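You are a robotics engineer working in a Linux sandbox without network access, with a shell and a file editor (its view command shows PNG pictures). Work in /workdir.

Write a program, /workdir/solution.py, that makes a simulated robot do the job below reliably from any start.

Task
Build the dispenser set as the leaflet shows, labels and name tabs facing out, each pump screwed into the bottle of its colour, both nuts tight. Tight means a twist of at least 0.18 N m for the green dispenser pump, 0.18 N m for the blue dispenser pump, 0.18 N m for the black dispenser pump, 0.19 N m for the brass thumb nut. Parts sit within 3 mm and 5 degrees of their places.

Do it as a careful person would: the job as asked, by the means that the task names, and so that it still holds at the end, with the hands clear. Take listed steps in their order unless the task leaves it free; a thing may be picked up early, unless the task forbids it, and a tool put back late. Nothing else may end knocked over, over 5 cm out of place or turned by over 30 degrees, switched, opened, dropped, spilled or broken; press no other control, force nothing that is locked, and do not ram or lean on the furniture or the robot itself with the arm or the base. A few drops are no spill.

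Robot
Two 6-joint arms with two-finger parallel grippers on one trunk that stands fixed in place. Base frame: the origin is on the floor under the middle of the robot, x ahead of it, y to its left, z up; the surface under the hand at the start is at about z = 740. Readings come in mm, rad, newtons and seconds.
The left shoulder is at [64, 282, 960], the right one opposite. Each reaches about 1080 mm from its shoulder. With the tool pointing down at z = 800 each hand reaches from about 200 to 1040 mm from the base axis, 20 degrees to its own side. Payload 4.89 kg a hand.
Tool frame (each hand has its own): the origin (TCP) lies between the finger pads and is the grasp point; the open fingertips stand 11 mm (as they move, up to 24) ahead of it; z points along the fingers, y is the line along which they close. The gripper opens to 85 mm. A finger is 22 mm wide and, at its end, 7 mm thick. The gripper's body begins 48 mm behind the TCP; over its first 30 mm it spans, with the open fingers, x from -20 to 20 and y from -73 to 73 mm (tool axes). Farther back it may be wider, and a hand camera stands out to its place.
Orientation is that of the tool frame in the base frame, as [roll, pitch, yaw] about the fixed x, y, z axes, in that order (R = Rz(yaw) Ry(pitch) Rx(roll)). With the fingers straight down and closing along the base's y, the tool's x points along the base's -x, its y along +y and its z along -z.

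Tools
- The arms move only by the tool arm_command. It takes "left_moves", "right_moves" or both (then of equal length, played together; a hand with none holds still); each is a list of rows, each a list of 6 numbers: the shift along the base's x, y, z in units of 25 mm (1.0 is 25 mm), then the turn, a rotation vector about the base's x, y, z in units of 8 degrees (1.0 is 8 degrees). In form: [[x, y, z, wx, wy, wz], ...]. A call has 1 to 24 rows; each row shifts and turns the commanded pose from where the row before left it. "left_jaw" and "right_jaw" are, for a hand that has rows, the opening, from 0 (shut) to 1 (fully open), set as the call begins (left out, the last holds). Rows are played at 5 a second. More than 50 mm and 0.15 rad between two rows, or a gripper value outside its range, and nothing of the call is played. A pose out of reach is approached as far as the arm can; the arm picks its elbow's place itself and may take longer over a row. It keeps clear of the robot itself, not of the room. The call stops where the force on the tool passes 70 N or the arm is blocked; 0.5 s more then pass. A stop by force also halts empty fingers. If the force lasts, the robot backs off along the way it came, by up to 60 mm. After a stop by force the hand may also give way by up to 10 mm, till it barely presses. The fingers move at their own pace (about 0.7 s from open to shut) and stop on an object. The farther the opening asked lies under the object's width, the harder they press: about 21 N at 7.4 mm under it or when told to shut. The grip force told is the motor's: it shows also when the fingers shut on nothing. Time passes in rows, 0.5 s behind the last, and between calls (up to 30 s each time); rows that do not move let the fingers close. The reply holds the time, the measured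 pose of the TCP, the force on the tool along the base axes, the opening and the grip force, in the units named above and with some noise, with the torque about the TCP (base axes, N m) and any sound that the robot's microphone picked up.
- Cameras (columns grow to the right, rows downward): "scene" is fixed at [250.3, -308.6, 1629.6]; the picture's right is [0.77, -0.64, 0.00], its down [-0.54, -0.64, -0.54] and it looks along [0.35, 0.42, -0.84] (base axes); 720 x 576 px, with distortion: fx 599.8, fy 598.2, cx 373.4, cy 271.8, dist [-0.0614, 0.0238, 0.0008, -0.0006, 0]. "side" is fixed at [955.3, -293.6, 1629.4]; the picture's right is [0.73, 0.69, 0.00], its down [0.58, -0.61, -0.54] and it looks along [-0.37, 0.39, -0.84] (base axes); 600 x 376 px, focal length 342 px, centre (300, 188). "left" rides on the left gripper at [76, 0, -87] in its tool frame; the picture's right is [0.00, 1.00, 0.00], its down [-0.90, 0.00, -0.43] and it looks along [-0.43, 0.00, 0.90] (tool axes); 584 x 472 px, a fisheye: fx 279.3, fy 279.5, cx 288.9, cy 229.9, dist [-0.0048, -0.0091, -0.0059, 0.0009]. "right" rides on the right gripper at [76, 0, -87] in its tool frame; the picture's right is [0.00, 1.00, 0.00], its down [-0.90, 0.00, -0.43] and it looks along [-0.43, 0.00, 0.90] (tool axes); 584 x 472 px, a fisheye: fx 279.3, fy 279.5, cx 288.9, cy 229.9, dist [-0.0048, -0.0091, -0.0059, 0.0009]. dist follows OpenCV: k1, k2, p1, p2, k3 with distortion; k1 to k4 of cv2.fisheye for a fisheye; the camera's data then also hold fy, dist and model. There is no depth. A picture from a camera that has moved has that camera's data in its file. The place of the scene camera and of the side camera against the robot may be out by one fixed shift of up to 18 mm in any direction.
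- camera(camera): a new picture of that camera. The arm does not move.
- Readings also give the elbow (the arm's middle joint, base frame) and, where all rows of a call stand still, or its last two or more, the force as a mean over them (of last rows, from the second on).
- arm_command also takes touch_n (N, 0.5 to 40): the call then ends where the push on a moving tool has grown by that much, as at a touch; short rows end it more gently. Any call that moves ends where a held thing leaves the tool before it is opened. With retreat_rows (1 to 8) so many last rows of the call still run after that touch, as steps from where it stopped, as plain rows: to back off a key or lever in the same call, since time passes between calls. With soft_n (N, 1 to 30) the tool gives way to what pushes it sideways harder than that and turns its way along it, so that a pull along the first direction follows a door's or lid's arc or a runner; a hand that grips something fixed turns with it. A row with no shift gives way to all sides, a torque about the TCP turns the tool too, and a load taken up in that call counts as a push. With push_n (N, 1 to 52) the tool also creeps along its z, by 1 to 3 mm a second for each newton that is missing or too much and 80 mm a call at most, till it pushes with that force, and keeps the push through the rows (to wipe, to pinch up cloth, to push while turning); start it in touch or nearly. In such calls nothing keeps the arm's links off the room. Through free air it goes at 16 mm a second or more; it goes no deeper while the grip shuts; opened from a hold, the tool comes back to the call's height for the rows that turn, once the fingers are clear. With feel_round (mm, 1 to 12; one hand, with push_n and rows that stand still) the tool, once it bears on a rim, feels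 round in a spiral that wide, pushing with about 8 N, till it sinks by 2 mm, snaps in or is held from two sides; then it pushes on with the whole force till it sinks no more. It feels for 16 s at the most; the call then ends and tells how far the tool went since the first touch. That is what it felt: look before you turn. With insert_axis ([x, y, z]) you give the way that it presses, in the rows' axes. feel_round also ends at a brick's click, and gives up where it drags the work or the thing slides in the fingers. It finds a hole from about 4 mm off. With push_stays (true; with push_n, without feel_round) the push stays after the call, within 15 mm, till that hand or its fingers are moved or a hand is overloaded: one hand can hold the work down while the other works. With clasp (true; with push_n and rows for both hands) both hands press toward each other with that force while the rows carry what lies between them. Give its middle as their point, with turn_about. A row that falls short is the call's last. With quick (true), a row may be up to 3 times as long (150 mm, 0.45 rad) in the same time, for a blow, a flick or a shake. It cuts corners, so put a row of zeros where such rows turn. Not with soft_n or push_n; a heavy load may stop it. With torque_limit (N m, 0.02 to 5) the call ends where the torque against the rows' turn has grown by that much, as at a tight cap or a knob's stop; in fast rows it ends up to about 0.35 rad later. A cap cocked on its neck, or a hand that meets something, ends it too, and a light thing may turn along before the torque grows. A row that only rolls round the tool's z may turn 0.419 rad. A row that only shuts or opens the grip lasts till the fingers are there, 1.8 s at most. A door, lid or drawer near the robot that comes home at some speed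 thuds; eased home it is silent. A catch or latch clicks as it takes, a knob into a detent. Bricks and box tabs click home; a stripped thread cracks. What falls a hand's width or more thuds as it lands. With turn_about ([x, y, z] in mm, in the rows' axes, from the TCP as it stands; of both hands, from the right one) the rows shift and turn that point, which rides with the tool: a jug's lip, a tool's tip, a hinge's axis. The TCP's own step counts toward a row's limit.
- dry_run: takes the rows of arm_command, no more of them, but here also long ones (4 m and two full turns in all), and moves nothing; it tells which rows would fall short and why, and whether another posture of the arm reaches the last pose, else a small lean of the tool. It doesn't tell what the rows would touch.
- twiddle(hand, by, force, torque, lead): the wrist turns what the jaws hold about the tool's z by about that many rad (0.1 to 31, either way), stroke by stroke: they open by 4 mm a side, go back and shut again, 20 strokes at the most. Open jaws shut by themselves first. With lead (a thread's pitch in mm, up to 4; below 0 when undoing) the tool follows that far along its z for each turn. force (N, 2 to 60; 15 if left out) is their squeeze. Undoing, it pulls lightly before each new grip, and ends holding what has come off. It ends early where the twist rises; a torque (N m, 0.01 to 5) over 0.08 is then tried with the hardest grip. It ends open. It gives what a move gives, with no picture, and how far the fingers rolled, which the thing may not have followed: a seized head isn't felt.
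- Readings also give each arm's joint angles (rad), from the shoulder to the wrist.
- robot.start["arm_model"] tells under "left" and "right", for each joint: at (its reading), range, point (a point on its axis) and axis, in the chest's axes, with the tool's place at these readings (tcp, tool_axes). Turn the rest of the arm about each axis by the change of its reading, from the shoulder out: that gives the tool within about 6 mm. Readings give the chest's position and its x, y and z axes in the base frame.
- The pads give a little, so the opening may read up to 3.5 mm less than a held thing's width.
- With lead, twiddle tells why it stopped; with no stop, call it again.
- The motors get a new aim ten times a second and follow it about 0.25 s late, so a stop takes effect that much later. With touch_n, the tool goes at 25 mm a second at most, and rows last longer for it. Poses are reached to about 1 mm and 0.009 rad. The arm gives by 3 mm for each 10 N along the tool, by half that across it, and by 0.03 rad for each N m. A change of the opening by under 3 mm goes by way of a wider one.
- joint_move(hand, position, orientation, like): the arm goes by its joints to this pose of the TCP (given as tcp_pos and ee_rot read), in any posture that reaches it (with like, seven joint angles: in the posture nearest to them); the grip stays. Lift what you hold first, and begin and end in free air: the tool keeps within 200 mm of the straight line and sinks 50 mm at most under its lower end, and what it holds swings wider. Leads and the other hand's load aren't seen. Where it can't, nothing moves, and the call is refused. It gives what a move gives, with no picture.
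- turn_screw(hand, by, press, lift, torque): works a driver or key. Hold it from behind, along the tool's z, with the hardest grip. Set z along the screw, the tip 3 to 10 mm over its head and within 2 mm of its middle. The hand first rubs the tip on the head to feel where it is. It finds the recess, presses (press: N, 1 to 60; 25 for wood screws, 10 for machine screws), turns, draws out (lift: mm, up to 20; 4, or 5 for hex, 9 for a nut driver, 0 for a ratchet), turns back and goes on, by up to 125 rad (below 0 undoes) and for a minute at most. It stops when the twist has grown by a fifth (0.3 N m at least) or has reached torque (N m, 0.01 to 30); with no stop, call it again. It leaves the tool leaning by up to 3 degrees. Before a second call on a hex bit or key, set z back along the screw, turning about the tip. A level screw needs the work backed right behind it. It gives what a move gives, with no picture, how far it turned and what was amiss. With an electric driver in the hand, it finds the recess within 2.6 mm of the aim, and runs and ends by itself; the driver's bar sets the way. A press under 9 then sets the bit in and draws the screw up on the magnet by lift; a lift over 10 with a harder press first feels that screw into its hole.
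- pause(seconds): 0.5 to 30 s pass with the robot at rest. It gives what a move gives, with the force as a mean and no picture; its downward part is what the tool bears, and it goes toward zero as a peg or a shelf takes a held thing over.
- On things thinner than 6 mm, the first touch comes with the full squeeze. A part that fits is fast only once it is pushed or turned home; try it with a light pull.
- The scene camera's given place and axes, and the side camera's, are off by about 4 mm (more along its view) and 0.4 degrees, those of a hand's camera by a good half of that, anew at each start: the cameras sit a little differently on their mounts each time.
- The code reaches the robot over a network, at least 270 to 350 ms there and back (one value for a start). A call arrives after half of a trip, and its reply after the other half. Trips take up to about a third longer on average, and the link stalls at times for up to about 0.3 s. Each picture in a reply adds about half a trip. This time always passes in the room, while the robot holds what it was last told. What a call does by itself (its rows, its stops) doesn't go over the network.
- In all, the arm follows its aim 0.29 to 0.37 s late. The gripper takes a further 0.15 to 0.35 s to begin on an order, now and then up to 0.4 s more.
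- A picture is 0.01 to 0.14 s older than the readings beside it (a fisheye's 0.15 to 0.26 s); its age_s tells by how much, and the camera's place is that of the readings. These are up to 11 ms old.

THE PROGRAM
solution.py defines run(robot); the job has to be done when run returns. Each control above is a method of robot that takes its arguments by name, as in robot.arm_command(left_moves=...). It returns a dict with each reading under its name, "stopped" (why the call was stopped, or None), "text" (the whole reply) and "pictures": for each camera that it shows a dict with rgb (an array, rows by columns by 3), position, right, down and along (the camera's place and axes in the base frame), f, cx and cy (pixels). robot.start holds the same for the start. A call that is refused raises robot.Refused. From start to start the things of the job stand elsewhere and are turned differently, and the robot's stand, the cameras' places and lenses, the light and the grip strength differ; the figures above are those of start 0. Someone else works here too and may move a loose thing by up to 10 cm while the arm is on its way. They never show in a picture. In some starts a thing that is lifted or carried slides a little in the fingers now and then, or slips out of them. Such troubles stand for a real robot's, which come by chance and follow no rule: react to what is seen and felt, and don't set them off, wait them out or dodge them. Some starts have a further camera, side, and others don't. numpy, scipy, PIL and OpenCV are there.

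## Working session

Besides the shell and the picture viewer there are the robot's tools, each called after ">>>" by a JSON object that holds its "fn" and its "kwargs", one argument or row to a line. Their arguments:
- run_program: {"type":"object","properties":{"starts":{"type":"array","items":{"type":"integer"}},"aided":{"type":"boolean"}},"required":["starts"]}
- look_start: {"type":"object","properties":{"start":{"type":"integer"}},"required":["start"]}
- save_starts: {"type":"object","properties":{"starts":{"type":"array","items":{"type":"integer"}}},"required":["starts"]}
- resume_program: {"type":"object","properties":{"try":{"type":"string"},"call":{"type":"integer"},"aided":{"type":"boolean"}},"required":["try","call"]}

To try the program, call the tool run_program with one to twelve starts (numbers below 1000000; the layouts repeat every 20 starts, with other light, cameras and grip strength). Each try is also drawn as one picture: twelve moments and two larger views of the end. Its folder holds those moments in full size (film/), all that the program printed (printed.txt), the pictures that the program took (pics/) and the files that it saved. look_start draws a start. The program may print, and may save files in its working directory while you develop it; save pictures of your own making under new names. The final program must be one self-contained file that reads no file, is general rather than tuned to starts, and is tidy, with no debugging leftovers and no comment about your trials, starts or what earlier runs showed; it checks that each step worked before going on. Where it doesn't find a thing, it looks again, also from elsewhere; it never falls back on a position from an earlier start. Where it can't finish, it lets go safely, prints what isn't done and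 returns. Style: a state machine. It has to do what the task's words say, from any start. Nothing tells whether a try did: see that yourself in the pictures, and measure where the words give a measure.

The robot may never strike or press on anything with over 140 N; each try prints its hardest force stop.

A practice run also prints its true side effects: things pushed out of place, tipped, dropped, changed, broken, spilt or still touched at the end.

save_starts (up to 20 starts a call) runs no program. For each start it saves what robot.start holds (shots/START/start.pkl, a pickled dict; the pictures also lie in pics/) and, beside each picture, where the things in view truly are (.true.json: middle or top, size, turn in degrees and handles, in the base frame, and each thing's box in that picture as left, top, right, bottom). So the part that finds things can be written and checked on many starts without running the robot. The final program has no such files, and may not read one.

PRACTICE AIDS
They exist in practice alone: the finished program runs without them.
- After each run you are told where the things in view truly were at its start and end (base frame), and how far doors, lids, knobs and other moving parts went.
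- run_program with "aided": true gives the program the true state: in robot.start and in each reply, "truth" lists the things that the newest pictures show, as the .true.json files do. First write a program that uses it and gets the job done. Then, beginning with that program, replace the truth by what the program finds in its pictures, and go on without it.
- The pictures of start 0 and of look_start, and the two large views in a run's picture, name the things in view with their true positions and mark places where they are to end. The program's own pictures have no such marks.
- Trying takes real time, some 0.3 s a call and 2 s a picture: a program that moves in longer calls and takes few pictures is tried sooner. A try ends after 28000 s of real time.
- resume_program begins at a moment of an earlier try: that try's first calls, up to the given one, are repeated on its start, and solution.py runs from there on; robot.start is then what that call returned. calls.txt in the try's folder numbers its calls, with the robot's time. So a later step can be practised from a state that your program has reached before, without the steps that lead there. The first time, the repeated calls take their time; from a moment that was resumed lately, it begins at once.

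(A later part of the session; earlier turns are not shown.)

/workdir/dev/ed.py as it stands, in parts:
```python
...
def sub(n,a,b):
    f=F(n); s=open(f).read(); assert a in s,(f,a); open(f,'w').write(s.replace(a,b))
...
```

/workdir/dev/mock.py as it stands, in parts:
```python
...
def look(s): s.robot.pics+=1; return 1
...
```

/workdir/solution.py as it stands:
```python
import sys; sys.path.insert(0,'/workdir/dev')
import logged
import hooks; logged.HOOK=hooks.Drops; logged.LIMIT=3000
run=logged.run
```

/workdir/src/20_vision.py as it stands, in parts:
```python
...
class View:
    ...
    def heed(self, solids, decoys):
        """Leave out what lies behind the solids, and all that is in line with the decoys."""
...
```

```bash
cd /workdir && cat dev/mock.py; echo ------; cat dev/logged.py; echo ------; cat dev/hooks.py; echo -----; cat dev/build; cat dev/ed.py
```

```text
"""Kinematic mock: runs the whole state machine with truth for vision."""
from plan20 import *
import core
class MR:
    class Refused(Exception): pass
    def __init__(s,st):
        s.start=st; s.r={k:v for k,v in st.items() if k.startswith(('left','right'))}; s.r['stopped']=None; s.n=0; s.rows=0; s.pics=0
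    def arm_command(s,**k):
        h='left' if 'left_moves' in k else 'right'; T=toolof(s.r,h); s.n+=1; j=s.job; a=j.arms[h=='right']; s.r=dict(s.r)
        assert len(k[h+'_moves'])<=24
        for r in np.array(k[h+'_moves']):
            s.rows+=1
            if length(r[:3])*25>50 or length(r[3:])*8>(24 if length(np.cross(unit(r[3:]),T.R[:,2]))<.03 else 8.59): print('   BIG ROW',r,j.st)
            T=T.turned(r[3:]*8).shifted(r[:3]*25); po=a.posture(T)
            if min(po.spare,po.fold)<3 or abs(po.roll)>174: print('   LIMIT',np.round(po[:4]),j.st)
        s.r['stopped']=None
        if 'touch_n' in k and j.hold and T.p[2]<(j.transfer.target@j.hold.inv()).p[2]: T.p[2]=(j.transfer.target@j.hold.inv()).p[2]; s.r['stopped']='touch'
        s.r[h+'_tcp_pos']=T.p; s.r[h+'_ee_rot']=Rotation.from_matrix(T.R).as_euler('xyz')
        if h+'_jaw' in k:
            w=k[h+'_jaw']*85
            if j.st.startswith('PICK') and w==0: w=j.transfer.grasp.width
            if j.st.startswith(('SCREW','STRAI')): w=max(w,j.part.turning.width)
            s.r[h+'_width']=w
        return s.r
    def pause(s,seconds): s.n+=1; return s.r
class MJ(Job):
    def step(s,state):
        s.st=f"{state.name} {s.part.name if s.part else ''}"; t=time.time(); o=super().step(state)
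        if time.time()-t>4: print('   SLOW',s.st,round(time.time()-t))
        if state.name=='PICK': s.out.append(s.part.name.split()[-1][:3]+f":{s.arm.side[0].upper()}{s.transfer.grasp.cost:.0f}"+'*'*int(length(s.transfer.target.p-s.part.set_on.p)>1))
        if state.name in('PLACE','SET_DOWN'): s.T[s.part]=s.part.pose
        return o
    def find_base(s): return s.b
    def take_stock(s,views):
        T=truth(s.n); nuts=[t for t in T if 'nut' in t['name']]; nuts.sort(key=lambda t:length(t['centre']-s.bench.parts[4].goal.p)); s.T={}
        for p in s.bench.parts:
            t=nuts.pop(0) if isinstance(p,Nut) else [t for t in T if myname(t['name'])==p.name][0]
            p.seen_at(tpose(t)); p.measured=not isinstance(p,Bottle)
        s.tweak()
    def tweak(s): pass
    def seen_in_set(s,p,v): return p.pose
    def stroke(s):
        a=s.arm; l=a.posture(a.aim).roll+ROLL_LIMIT; need=s.part.thread+26*isinstance(s.part,Pump)-s.part.turned; a.twist(min(l,need)); return need<l
class FF:
    def __init__(s,e,g,*a,**k): s.pose=g; s.quality=s.best_quality=1; s.expected=100
core.Fit=FF; core.measure=lambda b,p,v:p.pose; core.hold_in=lambda v,p,h:h; Arm.calibrate=lambda s,v:None
def look(s): s.robot.pics+=1; return 1
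Arm.look=look
def go(n,cls=MJ):
    r=MR(pickle.load(open(f'shots/{n}/start.pkl','rb'))); j=cls(r); r.job=j; j.n=n; j.b=level(*BS[n],740); j.out=[]; t=time.time(); j.run()
    print(n,*j.out,r.n,r.rows,r.pics,f'{time.time()-t:.0f}s',flush=True)
if __name__=='__main__':
    for n in map(int,sys.argv[1:]): go(n)
------
"""Development wrapper: the real Job, with a log. The truth is only written to the log."""
from core import *
import core,io,traceback
from rec import Rec
from aid import myname,tpose
SCREW=True; RESUME=None; HOOK=None; LIMIT=2400; SKIP=False
class Logged(Job):
    def __init__(s,robot):
        robot.start.setdefault('arm_model',pickle.load(open('/workdir/shots/6/start.pkl','rb'))['arm_model'])
        super().__init__(Rec(robot)); s.t0=time.time()
    def true(s,part,near):
        ts=[t for t in s.robot.now if myname(t["name"])==part.name or ('nut' in t['name'] and 'nut' in part.name)]
        return min(ts,key=lambda t:length(np.array(t['centre'])-near)) if ts else None
    def tell(s,w,part,pose):
        t=s.true(part,pose.p if pose else part.goal.p)
        s.robot.note('  BELIEF',w,part.name,pose,'| TRUE',t and (tpose(t),t['tilt']))
    def step(s,state):
        s.robot.tag=f"{state.name} {s.part.name if s.part and state is not State.CHOOSE else ''}"
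        s.robot.note('STATE',s.robot.tag,s.robot.last['time_s'],round(time.time()-s.t0),round(time.process_time()))
        s.dump(state)
        if time.time()-s.t0>LIMIT: print('WATCHDOG'); return State.END
        if state is State.SCREW and not SCREW: s.part.finished=True; s.reviewed=True; return State.CHOOSE
        try: return super().step(state)
        except (Setback,s.robot.Refused) as e: s.robot.note('SETBACK',e); print(f'#{s.robot.n}',end=' '); raise
    def dump(s,state):
        class P(pickle.Pickler):
            def persistent_id(_,o):
                if o is s.robot: return 'robot'
                if isinstance(o,View): return 'none'
                if isinstance(o,dict) and 'time_s' in o: return 'reply'
        b=io.BytesIO(); P(b).dump((state,vars(s)))
        with open('states.pkl','ab') as f: pickle.dump((s.robot.n,b.getvalue()),f)
    def resume(s,run,n):
        state,v=restore(run,n,s.robot); vars(s).update(v); s.t0=time.time(); s.robot.n=n
        s.dump=lambda st: None
        def first(): del s.survey,s.dump; s.cal(); return state
        s.survey=first
    def cal(s): pickle.dump(dict(base=(s.bench.base.p,s.bench.base.R),left=s.arms[0].mount.error,right=s.arms[1].mount.error,offset=[a.offset for a in s.arms]),open('cal.pkl','wb'))
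    def take_stock(s,views):
        s.robot.note('BASE',s.bench.base,round(Fit.last.quality,2),[a.mount.error for a in s.arms],[a.offset for a in s.arms]); s.cal()
        super().take_stock(views)
        keep=s.robot.now; s.robot.now=[t for P in s.robot.shots for t in P['truth'] or ()]
        for p in s.bench.parts: s.tell('stock m=%d'%p.measured,p,p.pose)
        s.robot.now=keep
    def guesses(s):
        for g in super().guesses(): s.tell('guess',s.part,g); yield g
    def close_on(s,w):
        if s.robot.tag.startswith('PICK'): t=s.transfer; s.robot.note('  TRANSFER',t.arm.side,'w',t.grasp.width,'tool',t.source@t.grasp.pose,'to',t.target,'tool',t.target@t.grasp.pose)
        super().close_on(w)
    def last_look(s,g):
        try: o=super().last_look(g)
        except Setback: s.tell('over-miss',s.part,s.part.pose); raise
        s.tell('over',s.part,o); return o
    def seen_in_set(s,p,v):
        o=super().seen_in_set(p,v); s.tell('set',p,o); return o
def restore(run,n,robot):
    with open(glob.glob(f'/workdir/runs/{run}*/states.pkl')[0],'rb') as f:
        got=None
        while f.peek(1):
            k,b=pickle.load(f)
            if k==n: got=b
    class U(pickle.Unpickler):
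        def find_class(s,m,n):
            if run<'017' and n in('Transfer','Rest'): return type(n,(),{'__new__':lambda c,*a: object.__new__(c)})
            return super().find_class(m,n)
        def persistent_load(_,k): return {'robot':robot,'none':None,'reply':robot.start}[k]
    return U(io.BytesIO(got)).load()
def spy(j):
    fi=Fit.__init__
    def init(s,*a,**k): fi(s,*a,**k); Fit.last=s
    Fit.__init__=init
    def q(): f=Fit.last; return f'q {f.quality:.2f} {f.best_quality:.2f} n {f.expected:.0f}'
    m,h,t=core.measure,core.hold_in,j.tell
    def measure(b,p,v):
        o=m(b,p,v)
        if len(v)>1: j.tell('measure',p,o)
        return o
    def hold_in(v,p,hold):
        o=h(v,p,hold); j.tell('held'+(' SLID' if o is not hold else ''),p,v.tool@o); j.robot.note('  HOLDFIT',(v.tool@hold).step_to(Fit.last.pose),'EXP',v.tool@hold); return o
    core.measure,core.hold_in=measure,hold_in
    Logged.tell0=Logged.tell
    Logged.tell=lambda s,w,p,pose: s.tell0(w+('' if 'stock' in w else ' '+q()),p,pose)
def run(robot):
    j=(HOOK or Logged)(robot); spy(j)
    if RESUME: j.resume(*RESUME)
    try: j.run()
    except Exception: traceback.print_exc(file=sys.stdout)
    print(f'calls {j.robot.n} real {time.time()-j.t0:.0f} cpu {time.process_time():.0f}')
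------
"""Development only: drop parts on purpose to get pictures of fallen parts; test that threads stay tight."""
from logged import *
import logged,os,re,random
def start_no():
    m=re.search(r'start(\d+)',os.getcwd()); return int(m[1]) if m else None
def drop(s,rng):
    arm,part=s.arm,s.part
    tgt=s.transfer.target.shifted(max(part.lift,50)*Z)@s.hold.inv()
    hand=np.vstack([hand_balls(round(arm.opening)),balls(s.hold.at(part.skin),0)])
    tr=[arm.aim]+s.bench.route(arm,tgt,hand,s.bench.solids(part),0)
    poses=[p for a,b in zip(tr,tr[1:]) if length(a.step_to(b))>.01 for p in arm.line(a,b,150)]
    k=min(rng.randint(1,14),len(poses)-2); k0=max(k-2,0)
    if k0: arm.play(poses[:k0])
    s.robot.note('DROP',part.name,poses[k-1]@s.hold)
    if isinstance(part,Bottle): arm.move(arm.aim.shifted(10*Z).turned(28*turn(rng.uniform(0,360)*Z)@X)); arm.grip(70)
    else: arm.play(poses[k0:k+2],arm.opening+8)
    arm.move(arm.aim.shifted(40*Z))
    raise Setback('DROP '+part.name)
class Drops(Logged):
    P=(.3,.3,.3,.3,.6,.6,.5,.5,.5,.5,.5,.5,.5); MOST=6
    def take_stock(s,v):
        super().take_stock(v); r=s.rng=random.Random()
        s.drop={p.name for p,q in zip(s.bench.parts,s.P) if r.random()<q}; s.reviewed=True
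    def place(s):
        if s.part.name in s.drop: s.drop.remove(s.part.name); drop(s,s.rng)
        return super().place()
    def step(s,state):
        if state is State.SCREW: s.part.finished=True; return State.CHOOSE
        if state is State.CHOOSE and s.part and not s.part.finished and s.setbacks[s.part]>=s.MOST:
            p=s.part; print('SKIP',p.name); p.finished=True
            if isinstance(p,Bottle): s.bench.partner(p,Pump).finished=True
            if isinstance(p,Bar): s.bench.parts[4].finished=s.bench.parts[5].finished=True
        try: return super().step(state)
        except Setback as e:
            if 'no hand' in str(e) or 'nowhere' in str(e): s.setbacks[s.part]+=1
            raise
class Tight(Logged):
    def review(s):
        out=super().review()
        for p in s.bench.parts[4:9:2]:
            s.part=p; s.robot.note('STATE RETIGHT',p.name); arm=s.go_over_thread(); arm.look(); s.tell('before',p,p.pose)
            if isinstance(p,Pump): s.tell('before',s.bench.partner(p,Bottle),p.pose)
            s.take_thread(); ok=s.tighten(50); arm.grip(p.turning.opening); s.rise(); arm.look(); s.tell('after %s'%ok,p,p.pose)
            if isinstance(p,Pump): s.tell('after',s.bench.partner(p,Bottle),p.pose)
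        return State.END
def mixed(robot):
    n=start_no(); print('cwd',os.getcwd()[-30:])
    return (Data if (n%2 if n is not None else random.random()<.5) else Tight)(robot)
class Nuts(Logged):
    def yaw(s):
        s.robot.camera(camera=s.arm.side); t=s.true(s.part,s.part.goal.p); return t and t.get('yaw')
    def tighten(s,room):
        tw=s.arm.twist; L=[]
        def twist(*a,**k):
            o=tw(*a,**k); L.append(f'{s.arm.torque:.2f}/{s.yaw()}/w{s.arm.opening:.1f}'); return o
        s.arm.twist=twist; y=s.yaw()
        try: return super().tighten(room)
        finally: del s.arm.twist; s.robot.note('TIGHTEN',s.part.name,f'z{s.arm.pose.p[2]:.1f} g{s.arm.reading("grip_force"):.0f}',y,*L)
    def choose(s):
        if not s.bench.parts[5].finished: return super().choose()
        for p in s.bench.parts[4:6]:
            s.part=p; s.robot.note('STATE RETIGHT',p.name); arm=s.go_over_thread()
            s.take_thread(); ok=s.tighten(20); arm.grip(p.turning.opening); s.rise()
        return State.END
-----
#!/bin/bash
cd /workdir
if [ "$1" = dev ]; then
printf "import sys; sys.path.insert(0,'/workdir/dev')\nimport logged\n$2\nrun=logged.run\n" > solution.py
else
cat src/*.py > solution.py
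fi
python3 -c "import ast;ast.parse(open('solution.py').read())"
import glob
def F(n): return glob.glob(f'/workdir/src/{n}*')[0] if isinstance(n,int) else '/workdir/'+n
def sub(n,a,b):
    f=F(n); s=open(f).read(); assert a in s,(f,a); open(f,'w').write(s.replace(a,b))
def between(n,a,b,new):
    f=F(n); s=open(f).read(); i=s.index(a); j=s.index(b,i+1) if b else len(s); open(f,'w').write(s[:i]+new+s[j:])
```

```bash
cd /workdir && export OMP_NUM_THREADS=1 OPENBLAS_NUM_THREADS=1 && cd dev && python3 - <<'E'
from ed import *
sub('dev/mock.py',"def look(s): s.robot.pics+=1; return 1","class VV:\n    def heed(s,*a): return s\ndef look(s): s.robot.pics+=1; return VV()")
E
cd /workdir; (python3 dev/mock.py 0 1 2 3 4 5 6 7 8 9 > /tmp/m1.txt 2>&1 &  python3 dev/mock.py 10 11 12 13 14 15 16 17 18 19 > /tmp/m2.txt 2>&1; wait); cat /tmp/m1.txt /tmp/m2.txt
```

```text
   SLOW CHOOSE blue bottle 7
The dispenser set is built.
0 bot:L2 bot:L2 nut:R7* bot:L2 bar:R0 nut:L0 nut:R0 pum:R0 pum:R0 pum:R12 tro:R0 tab:L15 tab:L15 tab:L15 408 3378 117 25s
The dispenser set is built.
1 bot:L2 bot:L2 bot:R2 bar:L0 nut:L0 nut:L0 pum:R0 pum:R0 pum:R0 tro:L0 tab:L15 tab:L15 tab:L15 390 3081 112 14s
The dispenser set is built.
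2 bot:L2 bot:L2 bot:L2 bar:L0 nut:L0 nut:R0 pum:R0 pum:R0 pum:R12 tro:R0 tab:L15 tab:L15 tab:L15 391 3158 112 14s
The dispenser set is built.
3 bot:L2 bot:L2 bot:L2 bar:L0 nut:L0 nut:R0 pum:R12 pum:L0 pum:R32 tro:L0 tab:L15 tab:L15 tab:L15 390 3114 112 14s
The dispenser set is built.
4 bot:L2 bot:L2 bot:L2 bar:R0 nut:L0 nut:R0 pum:L0 pum:L0 pum:L0 tro:L0 tab:L15 tab:L15 tab:L15 392 3107 112 17s
The dispenser set is built.
5 bot:L2 bot:L2 bot:L2 bar:R0 nut:L0 nut:R0 pum:R0 pum:L0 pum:R0 tro:R0 tab:L15 tab:L15 tab:L15 391 3173 112 17s
The dispenser set is built.
6 bot:L2 bot:L2 bot:L2 bar:L0 nut:L0 nut:R0 pum:R0 pum:R0 pum:R12 tro:L0 tab:L15 tab:L7 tab:L15 392 3062 112 16s
The dispenser set is built.
7 bot:L2* bot:R2 bot:R2 bot:L2 bar:R0 nut:R0 nut:R0 pum:R0 pum:R0 pum:R0 tro:R0 tab:R15 tab:L15 tab:L15 409 3326 117 19s
The dispenser set is built.
8 bot:R2 bot:L2 bot:L2 bar:R0 nut:L0 nut:R0 pum:R0 pum:R0 pum:R0 tro:R0 tab:R15 tab:L15 tab:L15 394 3159 112 16s
   SLOW PICK left nut 4
The dispenser set is built.
9 bot:L2 bot:L2 bot:L2 bar:R0 nut:L0 nut:L0 pum:R0 pum:L0 pum:R0 tro:L0 tab:L15 tab:L15 tab:L15 392 3153 112 21s
The dispenser set is built.
10 bot:L2 bot:L2 bot:L2 bar:L0 nut:L0 nut:L0 pum:R0 pum:R0 pum:R12 tro:L0 tab:L15 tab:L15 tab:L15 391 3080 112 18s
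The dispenser set is built.
11 bot:R2 bot:L2 bot:R2 bar:L0 nut:R0 nut:L0 pum:R0 pum:R0 pum:R0 tro:L0 tab:L15 tab:L15 tab:L15 397 3216 112 18s
The dispenser set is built.
12 bot:R10 bot:L14 bot:L2 bar:R0 nut:R14 nut:R0 pum:R0 pum:R12 pum:R22 tro:R0 tab:R15 tab:L15 tab:L15 399 3293 112 19s
The dispenser set is built.
13 bot:L2 bot:L2 bot:L2 bar:R0 nut:L0 nut:L0 pum:R0 pum:L0 pum:R0 tro:L0 tab:L15 tab:L15 tab:L15 393 3149 112 21s
The dispenser set is built.
14 bot:L2 bot:L2 bot:L2 bar:L0 nut:R7 nut:R0 pum:R0 pum:R0 pum:R0 tro:L0 tab:R15 tab:L15 tab:L15 393 3110 112 12s
The dispenser set is built.
15 bot:L2 bot:L2 bot:L2 bar:R0 nut:L0 nut:R0 pum:R0 pum:R0 pum:R12 tro:R0 tab:R15 tab:R15 tab:R15 394 3176 112 10s
The dispenser set is built.
16 bot:L2 bot:L2 bot:L2 bar:L0 nut:L0 nut:R0 pum:R0 pum:R0 pum:R0 tro:L0 tab:L15 tab:L15 tab:L15 390 3070 112 13s
The dispenser set is built.
17 bot:L2 bot:L2 bot:L2 bar:L0 nut:L0 nut:R0 pum:R0 pum:L12 pum:R22 tro:R0 tab:L15 tab:L15 tab:L15 394 3192 112 13s
The dispenser set is built.
18 bot:L2 bot:L2 bot:L2 bar:R0 nut:L0 nut:R0 pum:L0 pum:L0 pum:R12 tro:R0 tab:L15 tab:L15 tab:L15 395 3163 112 13s
The dispenser set is built.
19 bot:L12 bot:L2 bot:L2 bar:R0 nut:R0 nut:R0 pum:R0 pum:R0 pum:R0 tro:R0 tab:R15 tab:L15 tab:L15 387 3079 112 12s
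```

```bash
cd /workdir && dev/build && wc solution.py && python3 -c "import solution" && cp solution.py sol_018.py
```

```text
  2092  12211 100738 solution.py
```

>>> {"fn": "run_program", "kwargs": {
  "starts": [500,501,502,503,504,505,506,507,508,509]
}}

```text
start 500: the program ran to its end; ended at 1879 s after 921 calls; force stops 0; side effects: none; picture: runs/018_start500/film.png
truly, at the start (base frame, mm): body wash bottle middle [555.0, 344.0, 804.0], turned 147.0 degrees; green name tab middle [676.0, 257.0, 759.0], turned -114.0 degrees; conditioner bottle middle [835.0, 181.0, 804.0], turned 178.0 degrees; blue name tab middle [713.0, 241.0, 759.0], turned -114.0 degrees; lotion bottle middle [662.0, 379.0, 804.0], turned 29.0 degrees; black name tab middle [639.0, 273.0, 759.0], turned -114.0 degrees; locking bar middle [615.0, -60.0, 756.0], turned -95.0 degrees; drip trough middle [527.0, 10.0, 748.0], turned -88.0 degrees; green dispenser pump middle [794.0, -272.0, 811.0], turned -91.0 degrees; blue dispenser pump middle [654.0, -270.0, 811.0], turned -91.0 degrees; black dispenser pump middle [724.0, -271.0, 811.0], turned -91.0 degrees; brass thumb nut middle [759.0, -187.0, 747.0], turned 107.0 degrees; brass thumb nut middle [522.0, -139.0, 747.0], turned 124.0 degrees; blue dispenser pump head middle [654.0, -275.0, 896.0], slid to -0.0 (shut 0.0, open 11.0); black dispenser pump head middle [724.0, -276.0, 896.0], slid to -0.0 (shut 0.0, open 11.0); green dispenser pump head middle [794.0, -277.0, 896.0], slid to -0.0 (shut 0.0, open 11.0)
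truly, at the end (base frame, mm): body wash bottle middle [784.0, 73.0, 810.0], turned -91.0 degrees; green name tab middle [706.0, 75.0, 776.0], turned -90.0 degrees; conditioner bottle middle [784.0, 2.0, 810.0], turned -91.0 degrees; blue name tab middle [707.0, 2.0, 776.0], turned -90.0 degrees; lotion bottle middle [785.0, -70.0, 810.0], turned -91.0 degrees; black name tab middle [706.0, -71.0, 776.0], turned -90.0 degrees; locking bar middle [784.0, 2.0, 856.0], turned -90.0 degrees; drip trough middle [737.0, 3.0, 774.0], turned -90.0 degrees; green dispenser pump middle [784.0, 73.0, 817.0], turned -90.0 degrees; blue dispenser pump middle [784.0, 2.0, 817.0], turned -89.0 degrees; black dispenser pump middle [785.0, -70.0, 817.0], turned -91.0 degrees; brass thumb nut middle [785.0, 130.0, 865.0], turned -156.0 degrees; brass thumb nut middle [784.0, -126.0, 865.0], turned 87.0 degrees; grid frame middle [565.0, -655.0, 754.0], turned -90.0 degrees; card reader middle [545.0, 510.0, 747.0], turned -94.0 degrees; frame rest middle [565.0, -655.0, 746.0], turned -90.0 degrees
truly, parts that move: blue dispenser pump head slides from 0 (shut) to 11 (open) mm: -0 at the start, -0 to -0 on the way, -0 at the end; black dispenser pump head slides from 0 (shut) to 11 (open) mm: -0 at the start, -0 to -0 on the way, -0 at the end; green dispenser pump head slides from 0 (shut) to 11 (open) mm: -0 at the start, -0 to -0 on the way, -0 at the end
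PLACE: the drip trough does not go in
The dispenser set is built.

start 501: the program ran to its end; ended at 2069 s after 939 calls; force stops 0; side effects: none; picture: runs/018_start501/film.png
truly, at the start (base frame, mm): body wash bottle middle [362.0, 115.0, 804.0], turned -117.0 degrees; green name tab middle [501.0, 217.0, 759.0], turned -104.0 degrees; conditioner bottle middle [691.0, 212.0, 804.0], turned -123.0 degrees; blue name tab middle [539.0, 208.0, 759.0], turned -104.0 degrees; lotion bottle middle [514.0, 315.0, 804.0], turned -3.0 degrees; black name tab middle [462.0, 227.0, 759.0], turned -104.0 degrees; locking bar middle [520.0, -2.0, 756.0], turned -82.0 degrees; drip trough middle [433.0, -3.0, 748.0], turned -91.0 degrees; green dispenser pump middle [680.0, -326.0, 811.0], turned -89.0 degrees; blue dispenser pump middle [540.0, -328.0, 811.0], turned -89.0 degrees; black dispenser pump middle [610.0, -327.0, 811.0], turned -89.0 degrees; brass thumb nut middle [431.0, -328.0, 747.0], turned -21.0 degrees; brass thumb nut middle [512.0, -229.0, 747.0], turned -96.0 degrees; green dispenser pump head middle [680.0, -331.0, 896.0], slid to -0.0 (shut 0.0, open 11.0); black dispenser pump head middle [610.0, -332.0, 896.0], slid to -0.0 (shut 0.0, open 11.0); blue dispenser pump head middle [540.0, -333.0, 896.0], slid to -0.0 (shut 0.0, open 11.0)
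truly, at the end (base frame, mm): body wash bottle middle [685.0, 73.0, 810.0], turned -91.0 degrees; green name tab middle [606.0, 73.0, 776.0], turned -90.0 degrees; conditioner bottle middle [685.0, -1.0, 810.0], turned -90.0 degrees; blue name tab middle [606.0, -1.0, 776.0], turned -90.0 degrees; lotion bottle middle [684.0, -72.0, 810.0], turned -91.0 degrees; black name tab middle [606.0, -71.0, 776.0], turned -90.0 degrees; locking bar middle [684.0, 0.0, 856.0], turned -90.0 degrees; drip trough middle [637.0, 1.0, 774.0], turned -90.0 degrees; green dispenser pump middle [685.0, 73.0, 817.0], turned -90.0 degrees; blue dispenser pump middle [685.0, -1.0, 817.0], turned -87.0 degrees; black dispenser pump middle [684.0, -72.0, 817.0], turned -91.0 degrees; brass thumb nut middle [684.0, -128.0, 865.0], turned -68.0 degrees; brass thumb nut middle [685.0, 128.0, 865.0], turned -76.0 degrees; grid frame middle [465.0, -655.0, 754.0], turned -90.0 degrees; card reader middle [445.0, 510.0, 747.0], turned -94.0 degrees; frame rest middle [465.0, -655.0, 746.0], turned -90.0 degrees
truly, parts that move: green dispenser pump head slides from 0 (shut) to 11 (open) mm: -0 at the start, -0 to -0 on the way, -0 at the end; black dispenser pump head slides from 0 (shut) to 11 (open) mm: -0 at the start, -0 to -0 on the way, -0 at the end; blue dispenser pump head slides from 0 (shut) to 11 (open) mm: -0 at the start, -0 to -0 on the way, -0 at the end
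PLACE: the left arm was stopped in row 9 (left hand): the held thing left the tool
PICK: the right nut is not where it was
PLACE: the left arm was stopped in row 23 (left hand): the held thing left the tool
PLACE: the right arm was stopped in row 18 (right hand): the held thing left the tool
The dispenser set is built.

start 502: the program ran to its end; ended at 1765 s after 808 calls; force stops 0; side effects: none; picture: runs/018_start502/film.png
truly, at the start (base frame, mm): body wash bottle middle [618.0, 308.0, 804.0], turned 120.0 degrees; green name tab middle [543.0, 217.0, 759.0], turned -90.0 degrees; conditioner bottle middle [744.0, 342.0, 804.0], turned -115.0 degrees; blue name tab middle [583.0, 217.0, 759.0], turned -90.0 degrees; lotion bottle middle [736.0, 217.0, 804.0], turned -38.0 degrees; black name tab middle [503.0, 217.0, 759.0], turned -90.0 degrees; locking bar middle [627.0, 0.0, 756.0], turned -88.0 degrees; drip trough middle [534.0, -31.0, 748.0], turned -89.0 degrees; green dispenser pump middle [862.0, -287.0, 811.0], turned -88.0 degrees; blue dispenser pump middle [722.0, -292.0, 811.0], turned -88.0 degrees; black dispenser pump middle [792.0, -290.0, 811.0], turned -88.0 degrees; brass thumb nut middle [616.0, -233.0, 747.0], turned 153.0 degrees; brass thumb nut middle [614.0, -407.0, 747.0], turned 84.0 degrees; blue dispenser pump head middle [722.0, -298.0, 896.0], slid to -0.0 (shut 0.0, open 11.0); black dispenser pump head middle [792.0, -295.0, 896.0], slid to -0.0 (shut 0.0, open 11.0); tab block middle [543.0, 217.0, 747.0], turned -90.0 degrees
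truly, at the end (base frame, mm): body wash bottle middle [785.0, 71.0, 810.0], turned -91.0 degrees; green name tab middle [707.0, 72.0, 776.0], turned -90.0 degrees; conditioner bottle middle [785.0, 0.0, 810.0], turned -91.0 degrees; blue name tab middle [707.0, 1.0, 776.0], turned -91.0 degrees; lotion bottle middle [785.0, -72.0, 810.0], turned -91.0 degrees; black name tab middle [707.0, -71.0, 776.0], turned -90.0 degrees; locking bar middle [785.0, 1.0, 856.0], turned -90.0 degrees; drip trough middle [738.0, 0.0, 774.0], turned -90.0 degrees; green dispenser pump middle [785.0, 71.0, 817.0], turned -88.0 degrees; blue dispenser pump middle [785.0, 0.0, 817.0], turned -92.0 degrees; black dispenser pump middle [785.0, -72.0, 817.0], turned -89.0 degrees; brass thumb nut middle [785.0, 128.0, 865.0], turned 168.0 degrees; brass thumb nut middle [785.0, -128.0, 865.0], turned 89.0 degrees; grid frame middle [565.0, -655.0, 754.0], turned -90.0 degrees; card reader middle [545.0, 510.0, 747.0], turned -94.0 degrees; frame rest middle [565.0, -655.0, 746.0], turned -90.0 degrees
truly, parts that move: blue dispenser pump head slides from 0 (shut) to 11 (open) mm: -0 at the start, -0 to -0 on the way, -0 at the end; black dispenser pump head slides from 0 (shut) to 11 (open) mm: -0 at the start, -0 to -0 on the way, -0 at the end; green dispenser pump head slides from 0 (shut) to 11 (open) mm: -0 at the start, -0 to -0 on the way, -0 at the end
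PLACE: the right arm was stopped in row 12 (right hand): the held thing left the tool
PLACE: the right arm was stopped in row 22 (right hand): the held thing left the tool
PICK: the right arm was stopped in row 14 (right hand): the held thing left the tool
The dispenser set is built.

start 503: the program ran to its end; ended at 1704 s after 800 calls; force stops 0; side effects: none; picture: runs/018_start503/film.png
truly, at the start (base frame, mm): body wash bottle middle [613.0, 441.0, 804.0], turned -28.0 degrees; green name tab middle [575.0, 301.0, 759.0], turned -86.0 degrees; conditioner bottle middle [832.0, 434.0, 804.0], turned -37.0 degrees; blue name tab middle [614.0, 304.0, 759.0], turned -86.0 degrees; lotion bottle middle [737.0, 445.0, 804.0], turned 17.0 degrees; black name tab middle [535.0, 299.0, 759.0], turned -86.0 degrees; locking bar middle [644.0, 87.0, 756.0], turned -90.0 degrees; drip trough middle [563.0, 78.0, 748.0], turned -90.0 degrees; green dispenser pump middle [793.0, -164.0, 811.0], turned -90.0 degrees; blue dispenser pump middle [653.0, -165.0, 811.0], turned -90.0 degrees; black dispenser pump middle [723.0, -165.0, 811.0], turned -90.0 degrees; brass thumb nut middle [525.0, -171.0, 747.0], turned -2.0 degrees; brass thumb nut middle [544.0, -72.0, 747.0], turned 74.0 degrees; blue dispenser pump head middle [653.0, -171.0, 896.0], slid to -0.0 (shut 0.0, open 11.0); black dispenser pump head middle [723.0, -170.0, 896.0], slid to -0.0 (shut 0.0, open 11.0); green dispenser pump head middle [793.0, -169.0, 896.0], slid to -0.0 (shut 0.0, open 11.0)
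truly, at the end (base frame, mm): body wash bottle middle [785.0, 172.0, 810.0], turned -92.0 degrees; green name tab middle [706.0, 172.0, 776.0], turned -90.0 degrees; conditioner bottle middle [785.0, 100.0, 810.0], turned -91.0 degrees; blue name tab middle [707.0, 99.0, 776.0], turned -90.0 degrees; lotion bottle middle [785.0, 28.0, 810.0], turned -91.0 degrees; black name tab middle [707.0, 27.0, 776.0], turned -90.0 degrees; locking bar middle [784.0, 100.0, 856.0], turned -90.0 degrees; drip trough middle [737.0, 101.0, 774.0], turned -90.0 degrees; green dispenser pump middle [785.0, 172.0, 817.0], turned -91.0 degrees; blue dispenser pump middle [785.0, 100.0, 817.0], turned -88.0 degrees; black dispenser pump middle [785.0, 28.0, 817.0], turned -93.0 degrees; brass thumb nut middle [785.0, -28.0, 865.0], turned -16.0 degrees; brass thumb nut middle [785.0, 228.0, 865.0], turned 87.0 degrees; card reader middle [545.0, 610.0, 747.0], turned -94.0 degrees; grid frame middle [565.0, -555.0, 754.0], turned -90.0 degrees; frame rest middle [565.0, -555.0, 746.0], turned -90.0 degrees
truly, parts that move: blue dispenser pump head slides from 0 (shut) to 11 (open) mm: -0 at the start, -0 to -0 on the way, -0 at the end; black dispenser pump head slides from 0 (shut) to 11 (open) mm: -0 at the start, -0 to -0 on the way, -0 at the end; green dispenser pump head slides from 0 (shut) to 11 (open) mm: -0 at the start, -0 to -0 on the way, -0 at the end
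The dispenser set is built.

start 504: the program ran to its end; ended at 1912 s after 835 calls; force stops 0; side effects: none; picture: runs/018_start504/film.png
truly, at the start (base frame, mm): body wash bottle middle [666.0, 340.0, 804.0], turned 13.0 degrees; green name tab middle [547.0, 351.0, 759.0], turned -76.0 degrees; conditioner bottle middle [753.0, 424.0, 804.0], turned -57.0 degrees; blue name tab middle [585.0, 361.0, 759.0], turned -76.0 degrees; lotion bottle middle [420.0, 447.0, 804.0], turned -22.0 degrees; black name tab middle [508.0, 341.0, 759.0], turned -76.0 degrees; locking bar middle [515.0, 91.0, 756.0], turned -82.0 degrees; drip trough middle [413.0, 132.0, 748.0], turned -95.0 degrees; green dispenser pump middle [652.0, -158.0, 811.0], turned -92.0 degrees; blue dispenser pump middle [512.0, -152.0, 811.0], turned -92.0 degrees; black dispenser pump middle [582.0, -155.0, 811.0], turned -92.0 degrees; brass thumb nut middle [424.0, -52.0, 747.0], turned 116.0 degrees; brass thumb nut middle [395.0, -112.0, 747.0], turned 2.0 degrees; blue dispenser pump head middle [512.0, -157.0, 896.0], slid to -0.0 (shut 0.0, open 11.0); black dispenser pump head middle [582.0, -160.0, 896.0], slid to -0.0 (shut 0.0, open 11.0); green dispenser pump head middle [652.0, -163.0, 896.0], slid to -0.0 (shut 0.0, open 11.0)
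truly, at the end (base frame, mm): body wash bottle middle [685.0, 172.0, 810.0], turned -91.0 degrees; green name tab middle [607.0, 172.0, 776.0], turned -91.0 degrees; conditioner bottle middle [685.0, 100.0, 810.0], turned -91.0 degrees; blue name tab middle [607.0, 101.0, 776.0], turned -90.0 degrees; lotion bottle middle [685.0, 27.0, 810.0], turned -90.0 degrees; black name tab middle [607.0, 29.0, 776.0], turned -90.0 degrees; locking bar middle [685.0, 101.0, 856.0], turned -90.0 degrees; drip trough middle [637.0, 101.0, 774.0], turned -90.0 degrees; green dispenser pump middle [685.0, 172.0, 817.0], turned -92.0 degrees; blue dispenser pump middle [685.0, 100.0, 817.0], turned -88.0 degrees; black dispenser pump middle [685.0, 27.0, 817.0], turned -86.0 degrees; brass thumb nut middle [685.0, 228.0, 865.0], turned 125.0 degrees; brass thumb nut middle [685.0, -28.0, 865.0], turned -29.0 degrees; card reader middle [445.0, 610.0, 747.0], turned -94.0 degrees; grid frame middle [465.0, -555.0, 754.0], turned -90.0 degrees; frame rest middle [465.0, -555.0, 746.0], turned -90.0 degrees
truly, parts that move: blue dispenser pump head slides from 0 (shut) to 11 (open) mm: -0 at the start, -0 to -0 on the way, -0 at the end; black dispenser pump head slides from 0 (shut) to 11 (open) mm: -0 at the start, -0 to -0 on the way, -0 at the end; green dispenser pump head slides from 0 (shut) to 11 (open) mm: -0 at the start, -0 to -0 on the way, -0 at the end
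PLACE: the right arm was stopped in row 12 (right hand): the held thing left the tool
PICK: no hand can take the locking bar
The dispenser set is built.

start 505: the program ran to its end; ended at 1717 s after 788 calls; force stops 0; side effects: none; picture: runs/018_start505/film.png
truly, at the start (base frame, mm): body wash bottle middle [708.0, 249.0, 804.0], turned 3.0 degrees; green name tab middle [485.0, 265.0, 759.0], turned -90.0 degrees; conditioner bottle middle [744.0, 339.0, 804.0], turned -155.0 degrees; blue name tab middle [525.0, 265.0, 759.0], turned -90.0 degrees; lotion bottle middle [593.0, 291.0, 804.0], turned -109.0 degrees; black name tab middle [445.0, 265.0, 759.0], turned -90.0 degrees; locking bar middle [535.0, 43.0, 756.0], turned -92.0 degrees; drip trough middle [399.0, 103.0, 748.0], turned 87.0 degrees; green dispenser pump middle [604.0, -305.0, 811.0], turned -97.0 degrees; blue dispenser pump middle [466.0, -287.0, 811.0], turned -97.0 degrees; black dispenser pump middle [535.0, -296.0, 811.0], turned -97.0 degrees; brass thumb nut middle [440.0, -115.0, 747.0], turned 53.0 degrees; brass thumb nut middle [529.0, -136.0, 747.0], turned 116.0 degrees; black dispenser pump head middle [534.0, -301.0, 896.0], slid to -0.0 (shut 0.0, open 11.0); blue dispenser pump head middle [465.0, -292.0, 896.0], slid to -0.0 (shut 0.0, open 11.0); green dispenser pump head middle [604.0, -310.0, 896.0], slid to -0.0 (shut 0.0, open 11.0)
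truly, at the end (base frame, mm): body wash bottle middle [685.0, 123.0, 810.0], turned -91.0 degrees; green name tab middle [607.0, 122.0, 776.0], turned -90.0 degrees; conditioner bottle middle [684.0, 49.0, 810.0], turned -90.0 degrees; blue name tab middle [606.0, 49.0, 776.0], turned -90.0 degrees; lotion bottle middle [685.0, -22.0, 810.0], turned -91.0 degrees; black name tab middle [607.0, -21.0, 776.0], turned -90.0 degrees; locking bar middle [684.0, 51.0, 856.0], turned -90.0 degrees; drip trough middle [637.0, 49.0, 774.0], turned 90.0 degrees; green dispenser pump middle [685.0, 123.0, 817.0], turned -91.0 degrees; blue dispenser pump middle [684.0, 49.0, 817.0], turned -89.0 degrees; black dispenser pump middle [685.0, -22.0, 817.0], turned -92.0 degrees; brass thumb nut middle [684.0, -78.0, 865.0], turned 43.0 degrees; brass thumb nut middle [685.0, 178.0, 865.0], turned 122.0 degrees; grid frame middle [465.0, -605.0, 754.0], turned -90.0 degrees; card reader middle [445.0, 560.0, 747.0], turned -94.0 degrees; frame rest middle [465.0, -605.0, 746.0], turned -90.0 degrees
truly, parts that move: black dispenser pump head slides from 0 (shut) to 11 (open) mm: -0 at the start, -0 to -0 on the way, -0 at the end; blue dispenser pump head slides from 0 (shut) to 11 (open) mm: -0 at the start, -0 to -0 on the way, -0 at the end; green dispenser pump head slides from 0 (shut) to 11 (open) mm: -0 at the start, -0 to -0 on the way, -0 at the end
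The dispenser set is built.

start 506: the program ran to its end; ended at 1580 s after 731 calls; force stops 0; side effects: none; picture: runs/018_start506/film.png
truly, at the start (base frame, mm): body wash bottle middle [485.0, 267.0, 804.0], turned 0.0 degrees; green name tab middle [707.0, 212.0, 759.0], turned -92.0 degrees; conditioner bottle middle [818.0, 329.0, 804.0], turned 86.0 degrees; blue name tab middle [746.0, 210.0, 759.0], turned -92.0 degrees; lotion bottle middle [712.0, 301.0, 804.0], turned -90.0 degrees; black name tab middle [667.0, 213.0, 759.0], turned -92.0 degrees; locking bar middle [641.0, -31.0, 756.0], turned -87.0 degrees; drip trough middle [568.0, 1.0, 748.0], turned -91.0 degrees; green dispenser pump middle [795.0, -275.0, 811.0], turned -90.0 degrees; blue dispenser pump middle [655.0, -275.0, 811.0], turned -90.0 degrees; black dispenser pump middle [725.0, -275.0, 811.0], turned -90.0 degrees; brass thumb nut middle [528.0, -278.0, 747.0], turned 128.0 degrees; brass thumb nut middle [508.0, -219.0, 747.0], turned 134.0 degrees; blue dispenser pump head middle [655.0, -280.0, 896.0], slid to -0.0 (shut 0.0, open 11.0); black dispenser pump head middle [725.0, -280.0, 896.0], slid to -0.0 (shut 0.0, open 11.0); green dispenser pump head middle [795.0, -280.0, 896.0], slid to -0.0 (shut 0.0, open 11.0)
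truly, at the end (base frame, mm): body wash bottle middle [784.0, 72.0, 810.0], turned -90.0 degrees; green name tab middle [706.0, 73.0, 776.0], turned -90.0 degrees; conditioner bottle middle [785.0, 1.0, 810.0], turned -91.0 degrees; blue name tab middle [707.0, 1.0, 776.0], turned -90.0 degrees; lotion bottle middle [785.0, -72.0, 810.0], turned -91.0 degrees; black name tab middle [707.0, -72.0, 776.0], turned -89.0 degrees; locking bar middle [785.0, 1.0, 856.0], turned -90.0 degrees; drip trough middle [738.0, 1.0, 774.0], turned -90.0 degrees; green dispenser pump middle [784.0, 72.0, 817.0], turned -87.0 degrees; blue dispenser pump middle [785.0, 1.0, 817.0], turned -91.0 degrees; black dispenser pump middle [785.0, -72.0, 817.0], turned -90.0 degrees; brass thumb nut middle [785.0, -127.0, 865.0], turned 115.0 degrees; brass thumb nut middle [785.0, 129.0, 865.0], turned 150.0 degrees; grid frame middle [565.0, -655.0, 754.0], turned -90.0 degrees; card reader middle [545.0, 510.0, 747.0], turned -94.0 degrees; frame rest middle [565.0, -655.0, 746.0], turned -90.0 degrees
truly, parts that move: blue dispenser pump head slides from 0 (shut) to 11 (open) mm: -0 at the start, -0 to -0 on the way, -0 at the end; black dispenser pump head slides from 0 (shut) to 11 (open) mm: -0 at the start, -0 to -0 on the way, -0 at the end; green dispenser pump head slides from 0 (shut) to 11 (open) mm: -0 at the start, -0 to -0 on the way, -0 at the end
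PICK: the left arm was stopped in row 2 (left hand): the held thing left the tool
The dispenser set is built.

start 507: the program ran to its end; ended at 1266 s after 545 calls; force stops 0; side effects: none; picture: runs/018_start507/film.png
truly, at the start (base frame, mm): body wash bottle middle [740.0, 246.0, 804.0], turned -8.0 degrees; green name tab middle [557.0, 123.0, 759.0], turned -95.0 degrees; conditioner bottle middle [647.0, 218.0, 804.0], turned 74.0 degrees; blue name tab middle [597.0, 120.0, 759.0], turned -95.0 degrees; lotion bottle middle [899.0, 260.0, 804.0], turned -154.0 degrees; black name tab middle [517.0, 126.0, 759.0], turned -95.0 degrees; locking bar middle [642.0, -90.0, 756.0], turned -92.0 degrees; drip trough middle [532.0, -99.0, 748.0], turned 98.0 degrees; green dispenser pump middle [838.0, -373.0, 811.0], turned -90.0 degrees; blue dispenser pump middle [698.0, -375.0, 811.0], turned -90.0 degrees; black dispenser pump middle [768.0, -374.0, 811.0], turned -90.0 degrees; brass thumb nut middle [649.0, -490.0, 747.0], turned 63.0 degrees; brass thumb nut middle [751.0, -480.0, 747.0], turned -153.0 degrees; blue dispenser pump head middle [698.0, -380.0, 896.0], slid to -0.0 (shut 0.0, open 11.0); black dispenser pump head middle [768.0, -379.0, 896.0], slid to -0.0 (shut 0.0, open 11.0); green dispenser pump head middle [838.0, -379.0, 896.0], slid to -0.0 (shut 0.0, open 11.0)
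truly, at the end (base frame, mm): body wash bottle middle [786.0, -28.0, 810.0], turned -90.0 degrees; green name tab middle [557.0, 123.0, 759.0], turned -95.0 degrees; conditioner bottle middle [785.0, -100.0, 810.0], turned -87.0 degrees; blue name tab middle [597.0, 120.0, 759.0], turned -95.0 degrees; lotion bottle middle [785.0, -172.0, 810.0], turned -88.0 degrees; black name tab middle [517.0, 126.0, 759.0], turned -95.0 degrees; locking bar middle [785.0, -100.0, 856.0], turned -90.0 degrees; drip trough middle [532.0, -99.0, 748.0], turned 98.0 degrees; green dispenser pump middle [838.0, -373.0, 811.0], turned -90.0 degrees; blue dispenser pump middle [698.0, -375.0, 811.0], turned -90.0 degrees; black dispenser pump middle [768.0, -374.0, 811.0], turned -90.0 degrees; brass thumb nut middle [649.0, -490.0, 747.0], turned 63.0 degrees; brass thumb nut middle [764.0, -135.0, 784.0], turned 63.0 degrees; lock cover middle [560.0, 710.0, 754.0], turned -89.0 degrees; switch module middle [590.0, -580.0, 757.0], turned -87.0 degrees; grid frame middle [565.0, -755.0, 754.0], turned -90.0 degrees
truly, parts that move: blue dispenser pump head slides from 0 (shut) to 11 (open) mm: -0 at the start, -0 to -0 on the way, -0 at the end; black dispenser pump head slides from 0 (shut) to 11 (open) mm: -0 at the start, -0 to -0 on the way, -0 at the end; green dispenser pump head slides from 0 (shut) to 11 (open) mm: -0 at the start, -0 to -0 on the way, -0 at the end
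PLACE: the left arm was stopped in row 15 (left hand): the held thing left the tool
PLACE: the right arm was stopped in row 24 (right hand): the held thing left the tool
PLACE: the right arm was stopped in row 9 (right hand): the held thing left the tool
PICK: no hand can take the left nut
PICK: no hand can take the left nut
PICK: no hand can take the left nut
PICK: no hand can take the left nut
PICK: no hand can take the left nut
PICK: no hand can take the left nut
PICK: no hand can take the left nut
PICK: no hand can take the left nut
PICK: no hand can take the left nut
PICK: no hand can take the left nut
PICK: no hand can take the left nut
PICK: no hand can take the left nut
PICK: no hand can take the left nut
PICK: no hand can take the left nut
Not done: left nut, right nut, black pump, blue pump, green pump, drip trough, black name tab, blue name tab, green name tab.

start 508: the program ran to its end; ended at 2257 s after 994 calls; force stops 0; side effects: none; picture: runs/018_start508/film.png
truly, at the start (base frame, mm): body wash bottle middle [810.0, 113.0, 804.0], turned -93.0 degrees; green name tab middle [698.0, 193.0, 759.0], turned -96.0 degrees; conditioner bottle middle [791.0, 285.0, 804.0], turned -71.0 degrees; blue name tab middle [738.0, 189.0, 759.0], turned -96.0 degrees; lotion bottle middle [697.0, 99.0, 804.0], turned -11.0 degrees; black name tab middle [658.0, 197.0, 759.0], turned -96.0 degrees; locking bar middle [636.0, -87.0, 756.0], turned -86.0 degrees; drip trough middle [550.0, -31.0, 748.0], turned -94.0 degrees; green dispenser pump middle [782.0, -360.0, 811.0], turned -91.0 degrees; blue dispenser pump middle [643.0, -358.0, 811.0], turned -91.0 degrees; black dispenser pump middle [712.0, -359.0, 811.0], turned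 -91.0 degrees; brass thumb nut middle [482.0, -86.0, 747.0], turned 55.0 degrees; brass thumb nut middle [686.0, -470.0, 747.0], turned -159.0 degrees; blue dispenser pump head middle [643.0, -363.0, 896.0], slid to -0.0 (shut 0.0, open 11.0); black dispenser pump head middle [713.0, -364.0, 896.0], slid to -0.0 (shut 0.0, open 11.0); green dispenser pump head middle [783.0, -365.0, 896.0], slid to -0.0 (shut 0.0, open 11.0)
truly, at the end (base frame, mm): body wash bottle middle [785.0, -28.0, 810.0], turned -91.0 degrees; green name tab middle [706.0, -27.0, 776.0], turned -90.0 degrees; conditioner bottle middle [785.0, -99.0, 810.0], turned -91.0 degrees; blue name tab middle [706.0, -99.0, 776.0], turned -90.0 degrees; lotion bottle middle [785.0, -171.0, 810.0], turned -90.0 degrees; black name tab middle [707.0, -172.0, 776.0], turned -90.0 degrees; locking bar middle [785.0, -100.0, 856.0], turned -90.0 degrees; drip trough middle [738.0, -100.0, 774.0], turned -90.0 degrees; green dispenser pump middle [785.0, -28.0, 817.0], turned -89.0 degrees; blue dispenser pump middle [785.0, -99.0, 817.0], turned -91.0 degrees; black dispenser pump middle [785.0, -171.0, 817.0], turned -90.0 degrees; brass thumb nut middle [785.0, 28.0, 865.0], turned 47.0 degrees; brass thumb nut middle [785.0, -228.0, 865.0], turned -166.0 degrees; lock cover middle [560.0, 710.0, 754.0], turned -89.0 degrees; switch module middle [590.0, -580.0, 757.0], turned -87.0 degrees; grid frame middle [565.0, -755.0, 754.0], turned -90.0 degrees
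truly, parts that move: blue dispenser pump head slides from 0 (shut) to 11 (open) mm: -0 at the start, -0 to -0 on the way, -0 at the end; black dispenser pump head slides from 0 (shut) to 11 (open) mm: -0 at the start, -0 to -0 on the way, -0 at the end; green dispenser pump head slides from 0 (shut) to 11 (open) mm: -0 at the start, -0 to -0 on the way, -0 at the end
PLACE: the left arm was short of its aim
RECOVER: the left arm was short of its aim
PLACE: the left arm was short of its aim
RECOVER: the left arm was short of its aim
The dispenser set is built.

start 509: the program ran to its end; ended at 939 s after 348 calls; force stops 0; side effects: none; picture: runs/018_start509/film.png
truly, at the start (base frame, mm): body wash bottle middle [661.0, 370.0, 804.0], turned -1.0 degrees; green name tab middle [395.0, 252.0, 759.0], turned -95.0 degrees; conditioner bottle middle [534.0, 359.0, 804.0], turned -172.0 degrees; blue name tab middle [434.0, 248.0, 759.0], turned -95.0 degrees; lotion bottle middle [622.0, 275.0, 804.0], turned 107.0 degrees; black name tab middle [355.0, 256.0, 759.0], turned -95.0 degrees; locking bar middle [465.0, 44.0, 756.0], turned -88.0 degrees; drip trough middle [360.0, 40.0, 748.0], turned -88.0 degrees; green dispenser pump middle [619.0, -228.0, 811.0], turned -87.0 degrees; blue dispenser pump middle [479.0, -236.0, 811.0], turned -87.0 degrees; black dispenser pump middle [549.0, -232.0, 811.0], turned -87.0 degrees; brass thumb nut middle [566.0, -132.0, 747.0], turned 177.0 degrees; brass thumb nut middle [463.0, -147.0, 747.0], turned 78.0 degrees; black dispenser pump head middle [550.0, -237.0, 896.0], slid to -0.0 (shut 0.0, open 11.0); green dispenser pump head middle [619.0, -233.0, 896.0], slid to -0.0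 (shut 0.0, open 11.0); blue dispenser pump head middle [480.0, -241.0, 896.0], slid to -0.0 (shut 0.0, open 11.0)
truly, at the end (base frame, mm): body wash bottle middle [647.0, 148.0, 796.0], turned -174.0 degrees; green name tab middle [395.0, 252.0, 759.0], turned -95.0 degrees; conditioner bottle middle [652.0, 60.0, 810.0], turned -101.0 degrees; blue name tab middle [434.0, 248.0, 759.0], turned -95.0 degrees; lotion bottle middle [642.0, -12.0, 810.0], turned -98.0 degrees; black name tab middle [355.0, 256.0, 759.0], turned -95.0 degrees; locking bar middle [465.0, 44.0, 756.0], turned -88.0 degrees; drip trough middle [360.0, 40.0, 748.0], turned -88.0 degrees; green dispenser pump middle [619.0, -228.0, 811.0], turned -87.0 degrees; blue dispenser pump middle [479.0, -236.0, 811.0], turned -87.0 degrees; black dispenser pump middle [549.0, -232.0, 811.0], turned -87.0 degrees; brass thumb nut middle [566.0, -132.0, 747.0], turned 177.0 degrees; brass thumb nut middle [463.0, -147.0, 747.0], turned 78.0 degrees; grid frame middle [415.0, -605.0, 754.0], turned -90.0 degrees; frame rest middle [415.0, -605.0, 746.0], turned -90.0 degrees; switch module middle [525.0, -540.0, 757.0], turned -96.0 degrees
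truly, parts that move: black dispenser pump head slides from 0 (shut) to 11 (open) mm: -0 at the start, -0 to -0 on the way, -0 at the end; green dispenser pump head slides from 0 (shut) to 11 (open) mm: -0 at the start, -0 to -0 on the way, -0 at the end; blue dispenser pump head slides from 0 (shut) to 11 (open) mm: -0 at the start, -0 to -0 on the way, -0 at the end
PLACE: the left arm was short of its aim
RECOVER: the left arm was short of its aim
PICK: no hand can take the green bottle
PICK: no hand can take the green bottle
PICK: no hand can take the green bottle
PICK: no hand can take the green bottle
PICK: no hand can take the green bottle
PICK: no hand can take the green bottle
PICK: no hand can take the green bottle
PICK: no hand can take the green bottle
PICK: no hand can take the green bottle
PICK: no hand can take the green bottle
PICK: no hand can take the green bottle
PICK: no hand can take the green bottle
PICK: no hand can take the green bottle
PICK: no hand can take the green bottle
Not done: green bottle, locking bar, left nut, right nut, black pump, blue pump, green pump, drip trough, black name tab, blue name tab, green name tab.
```

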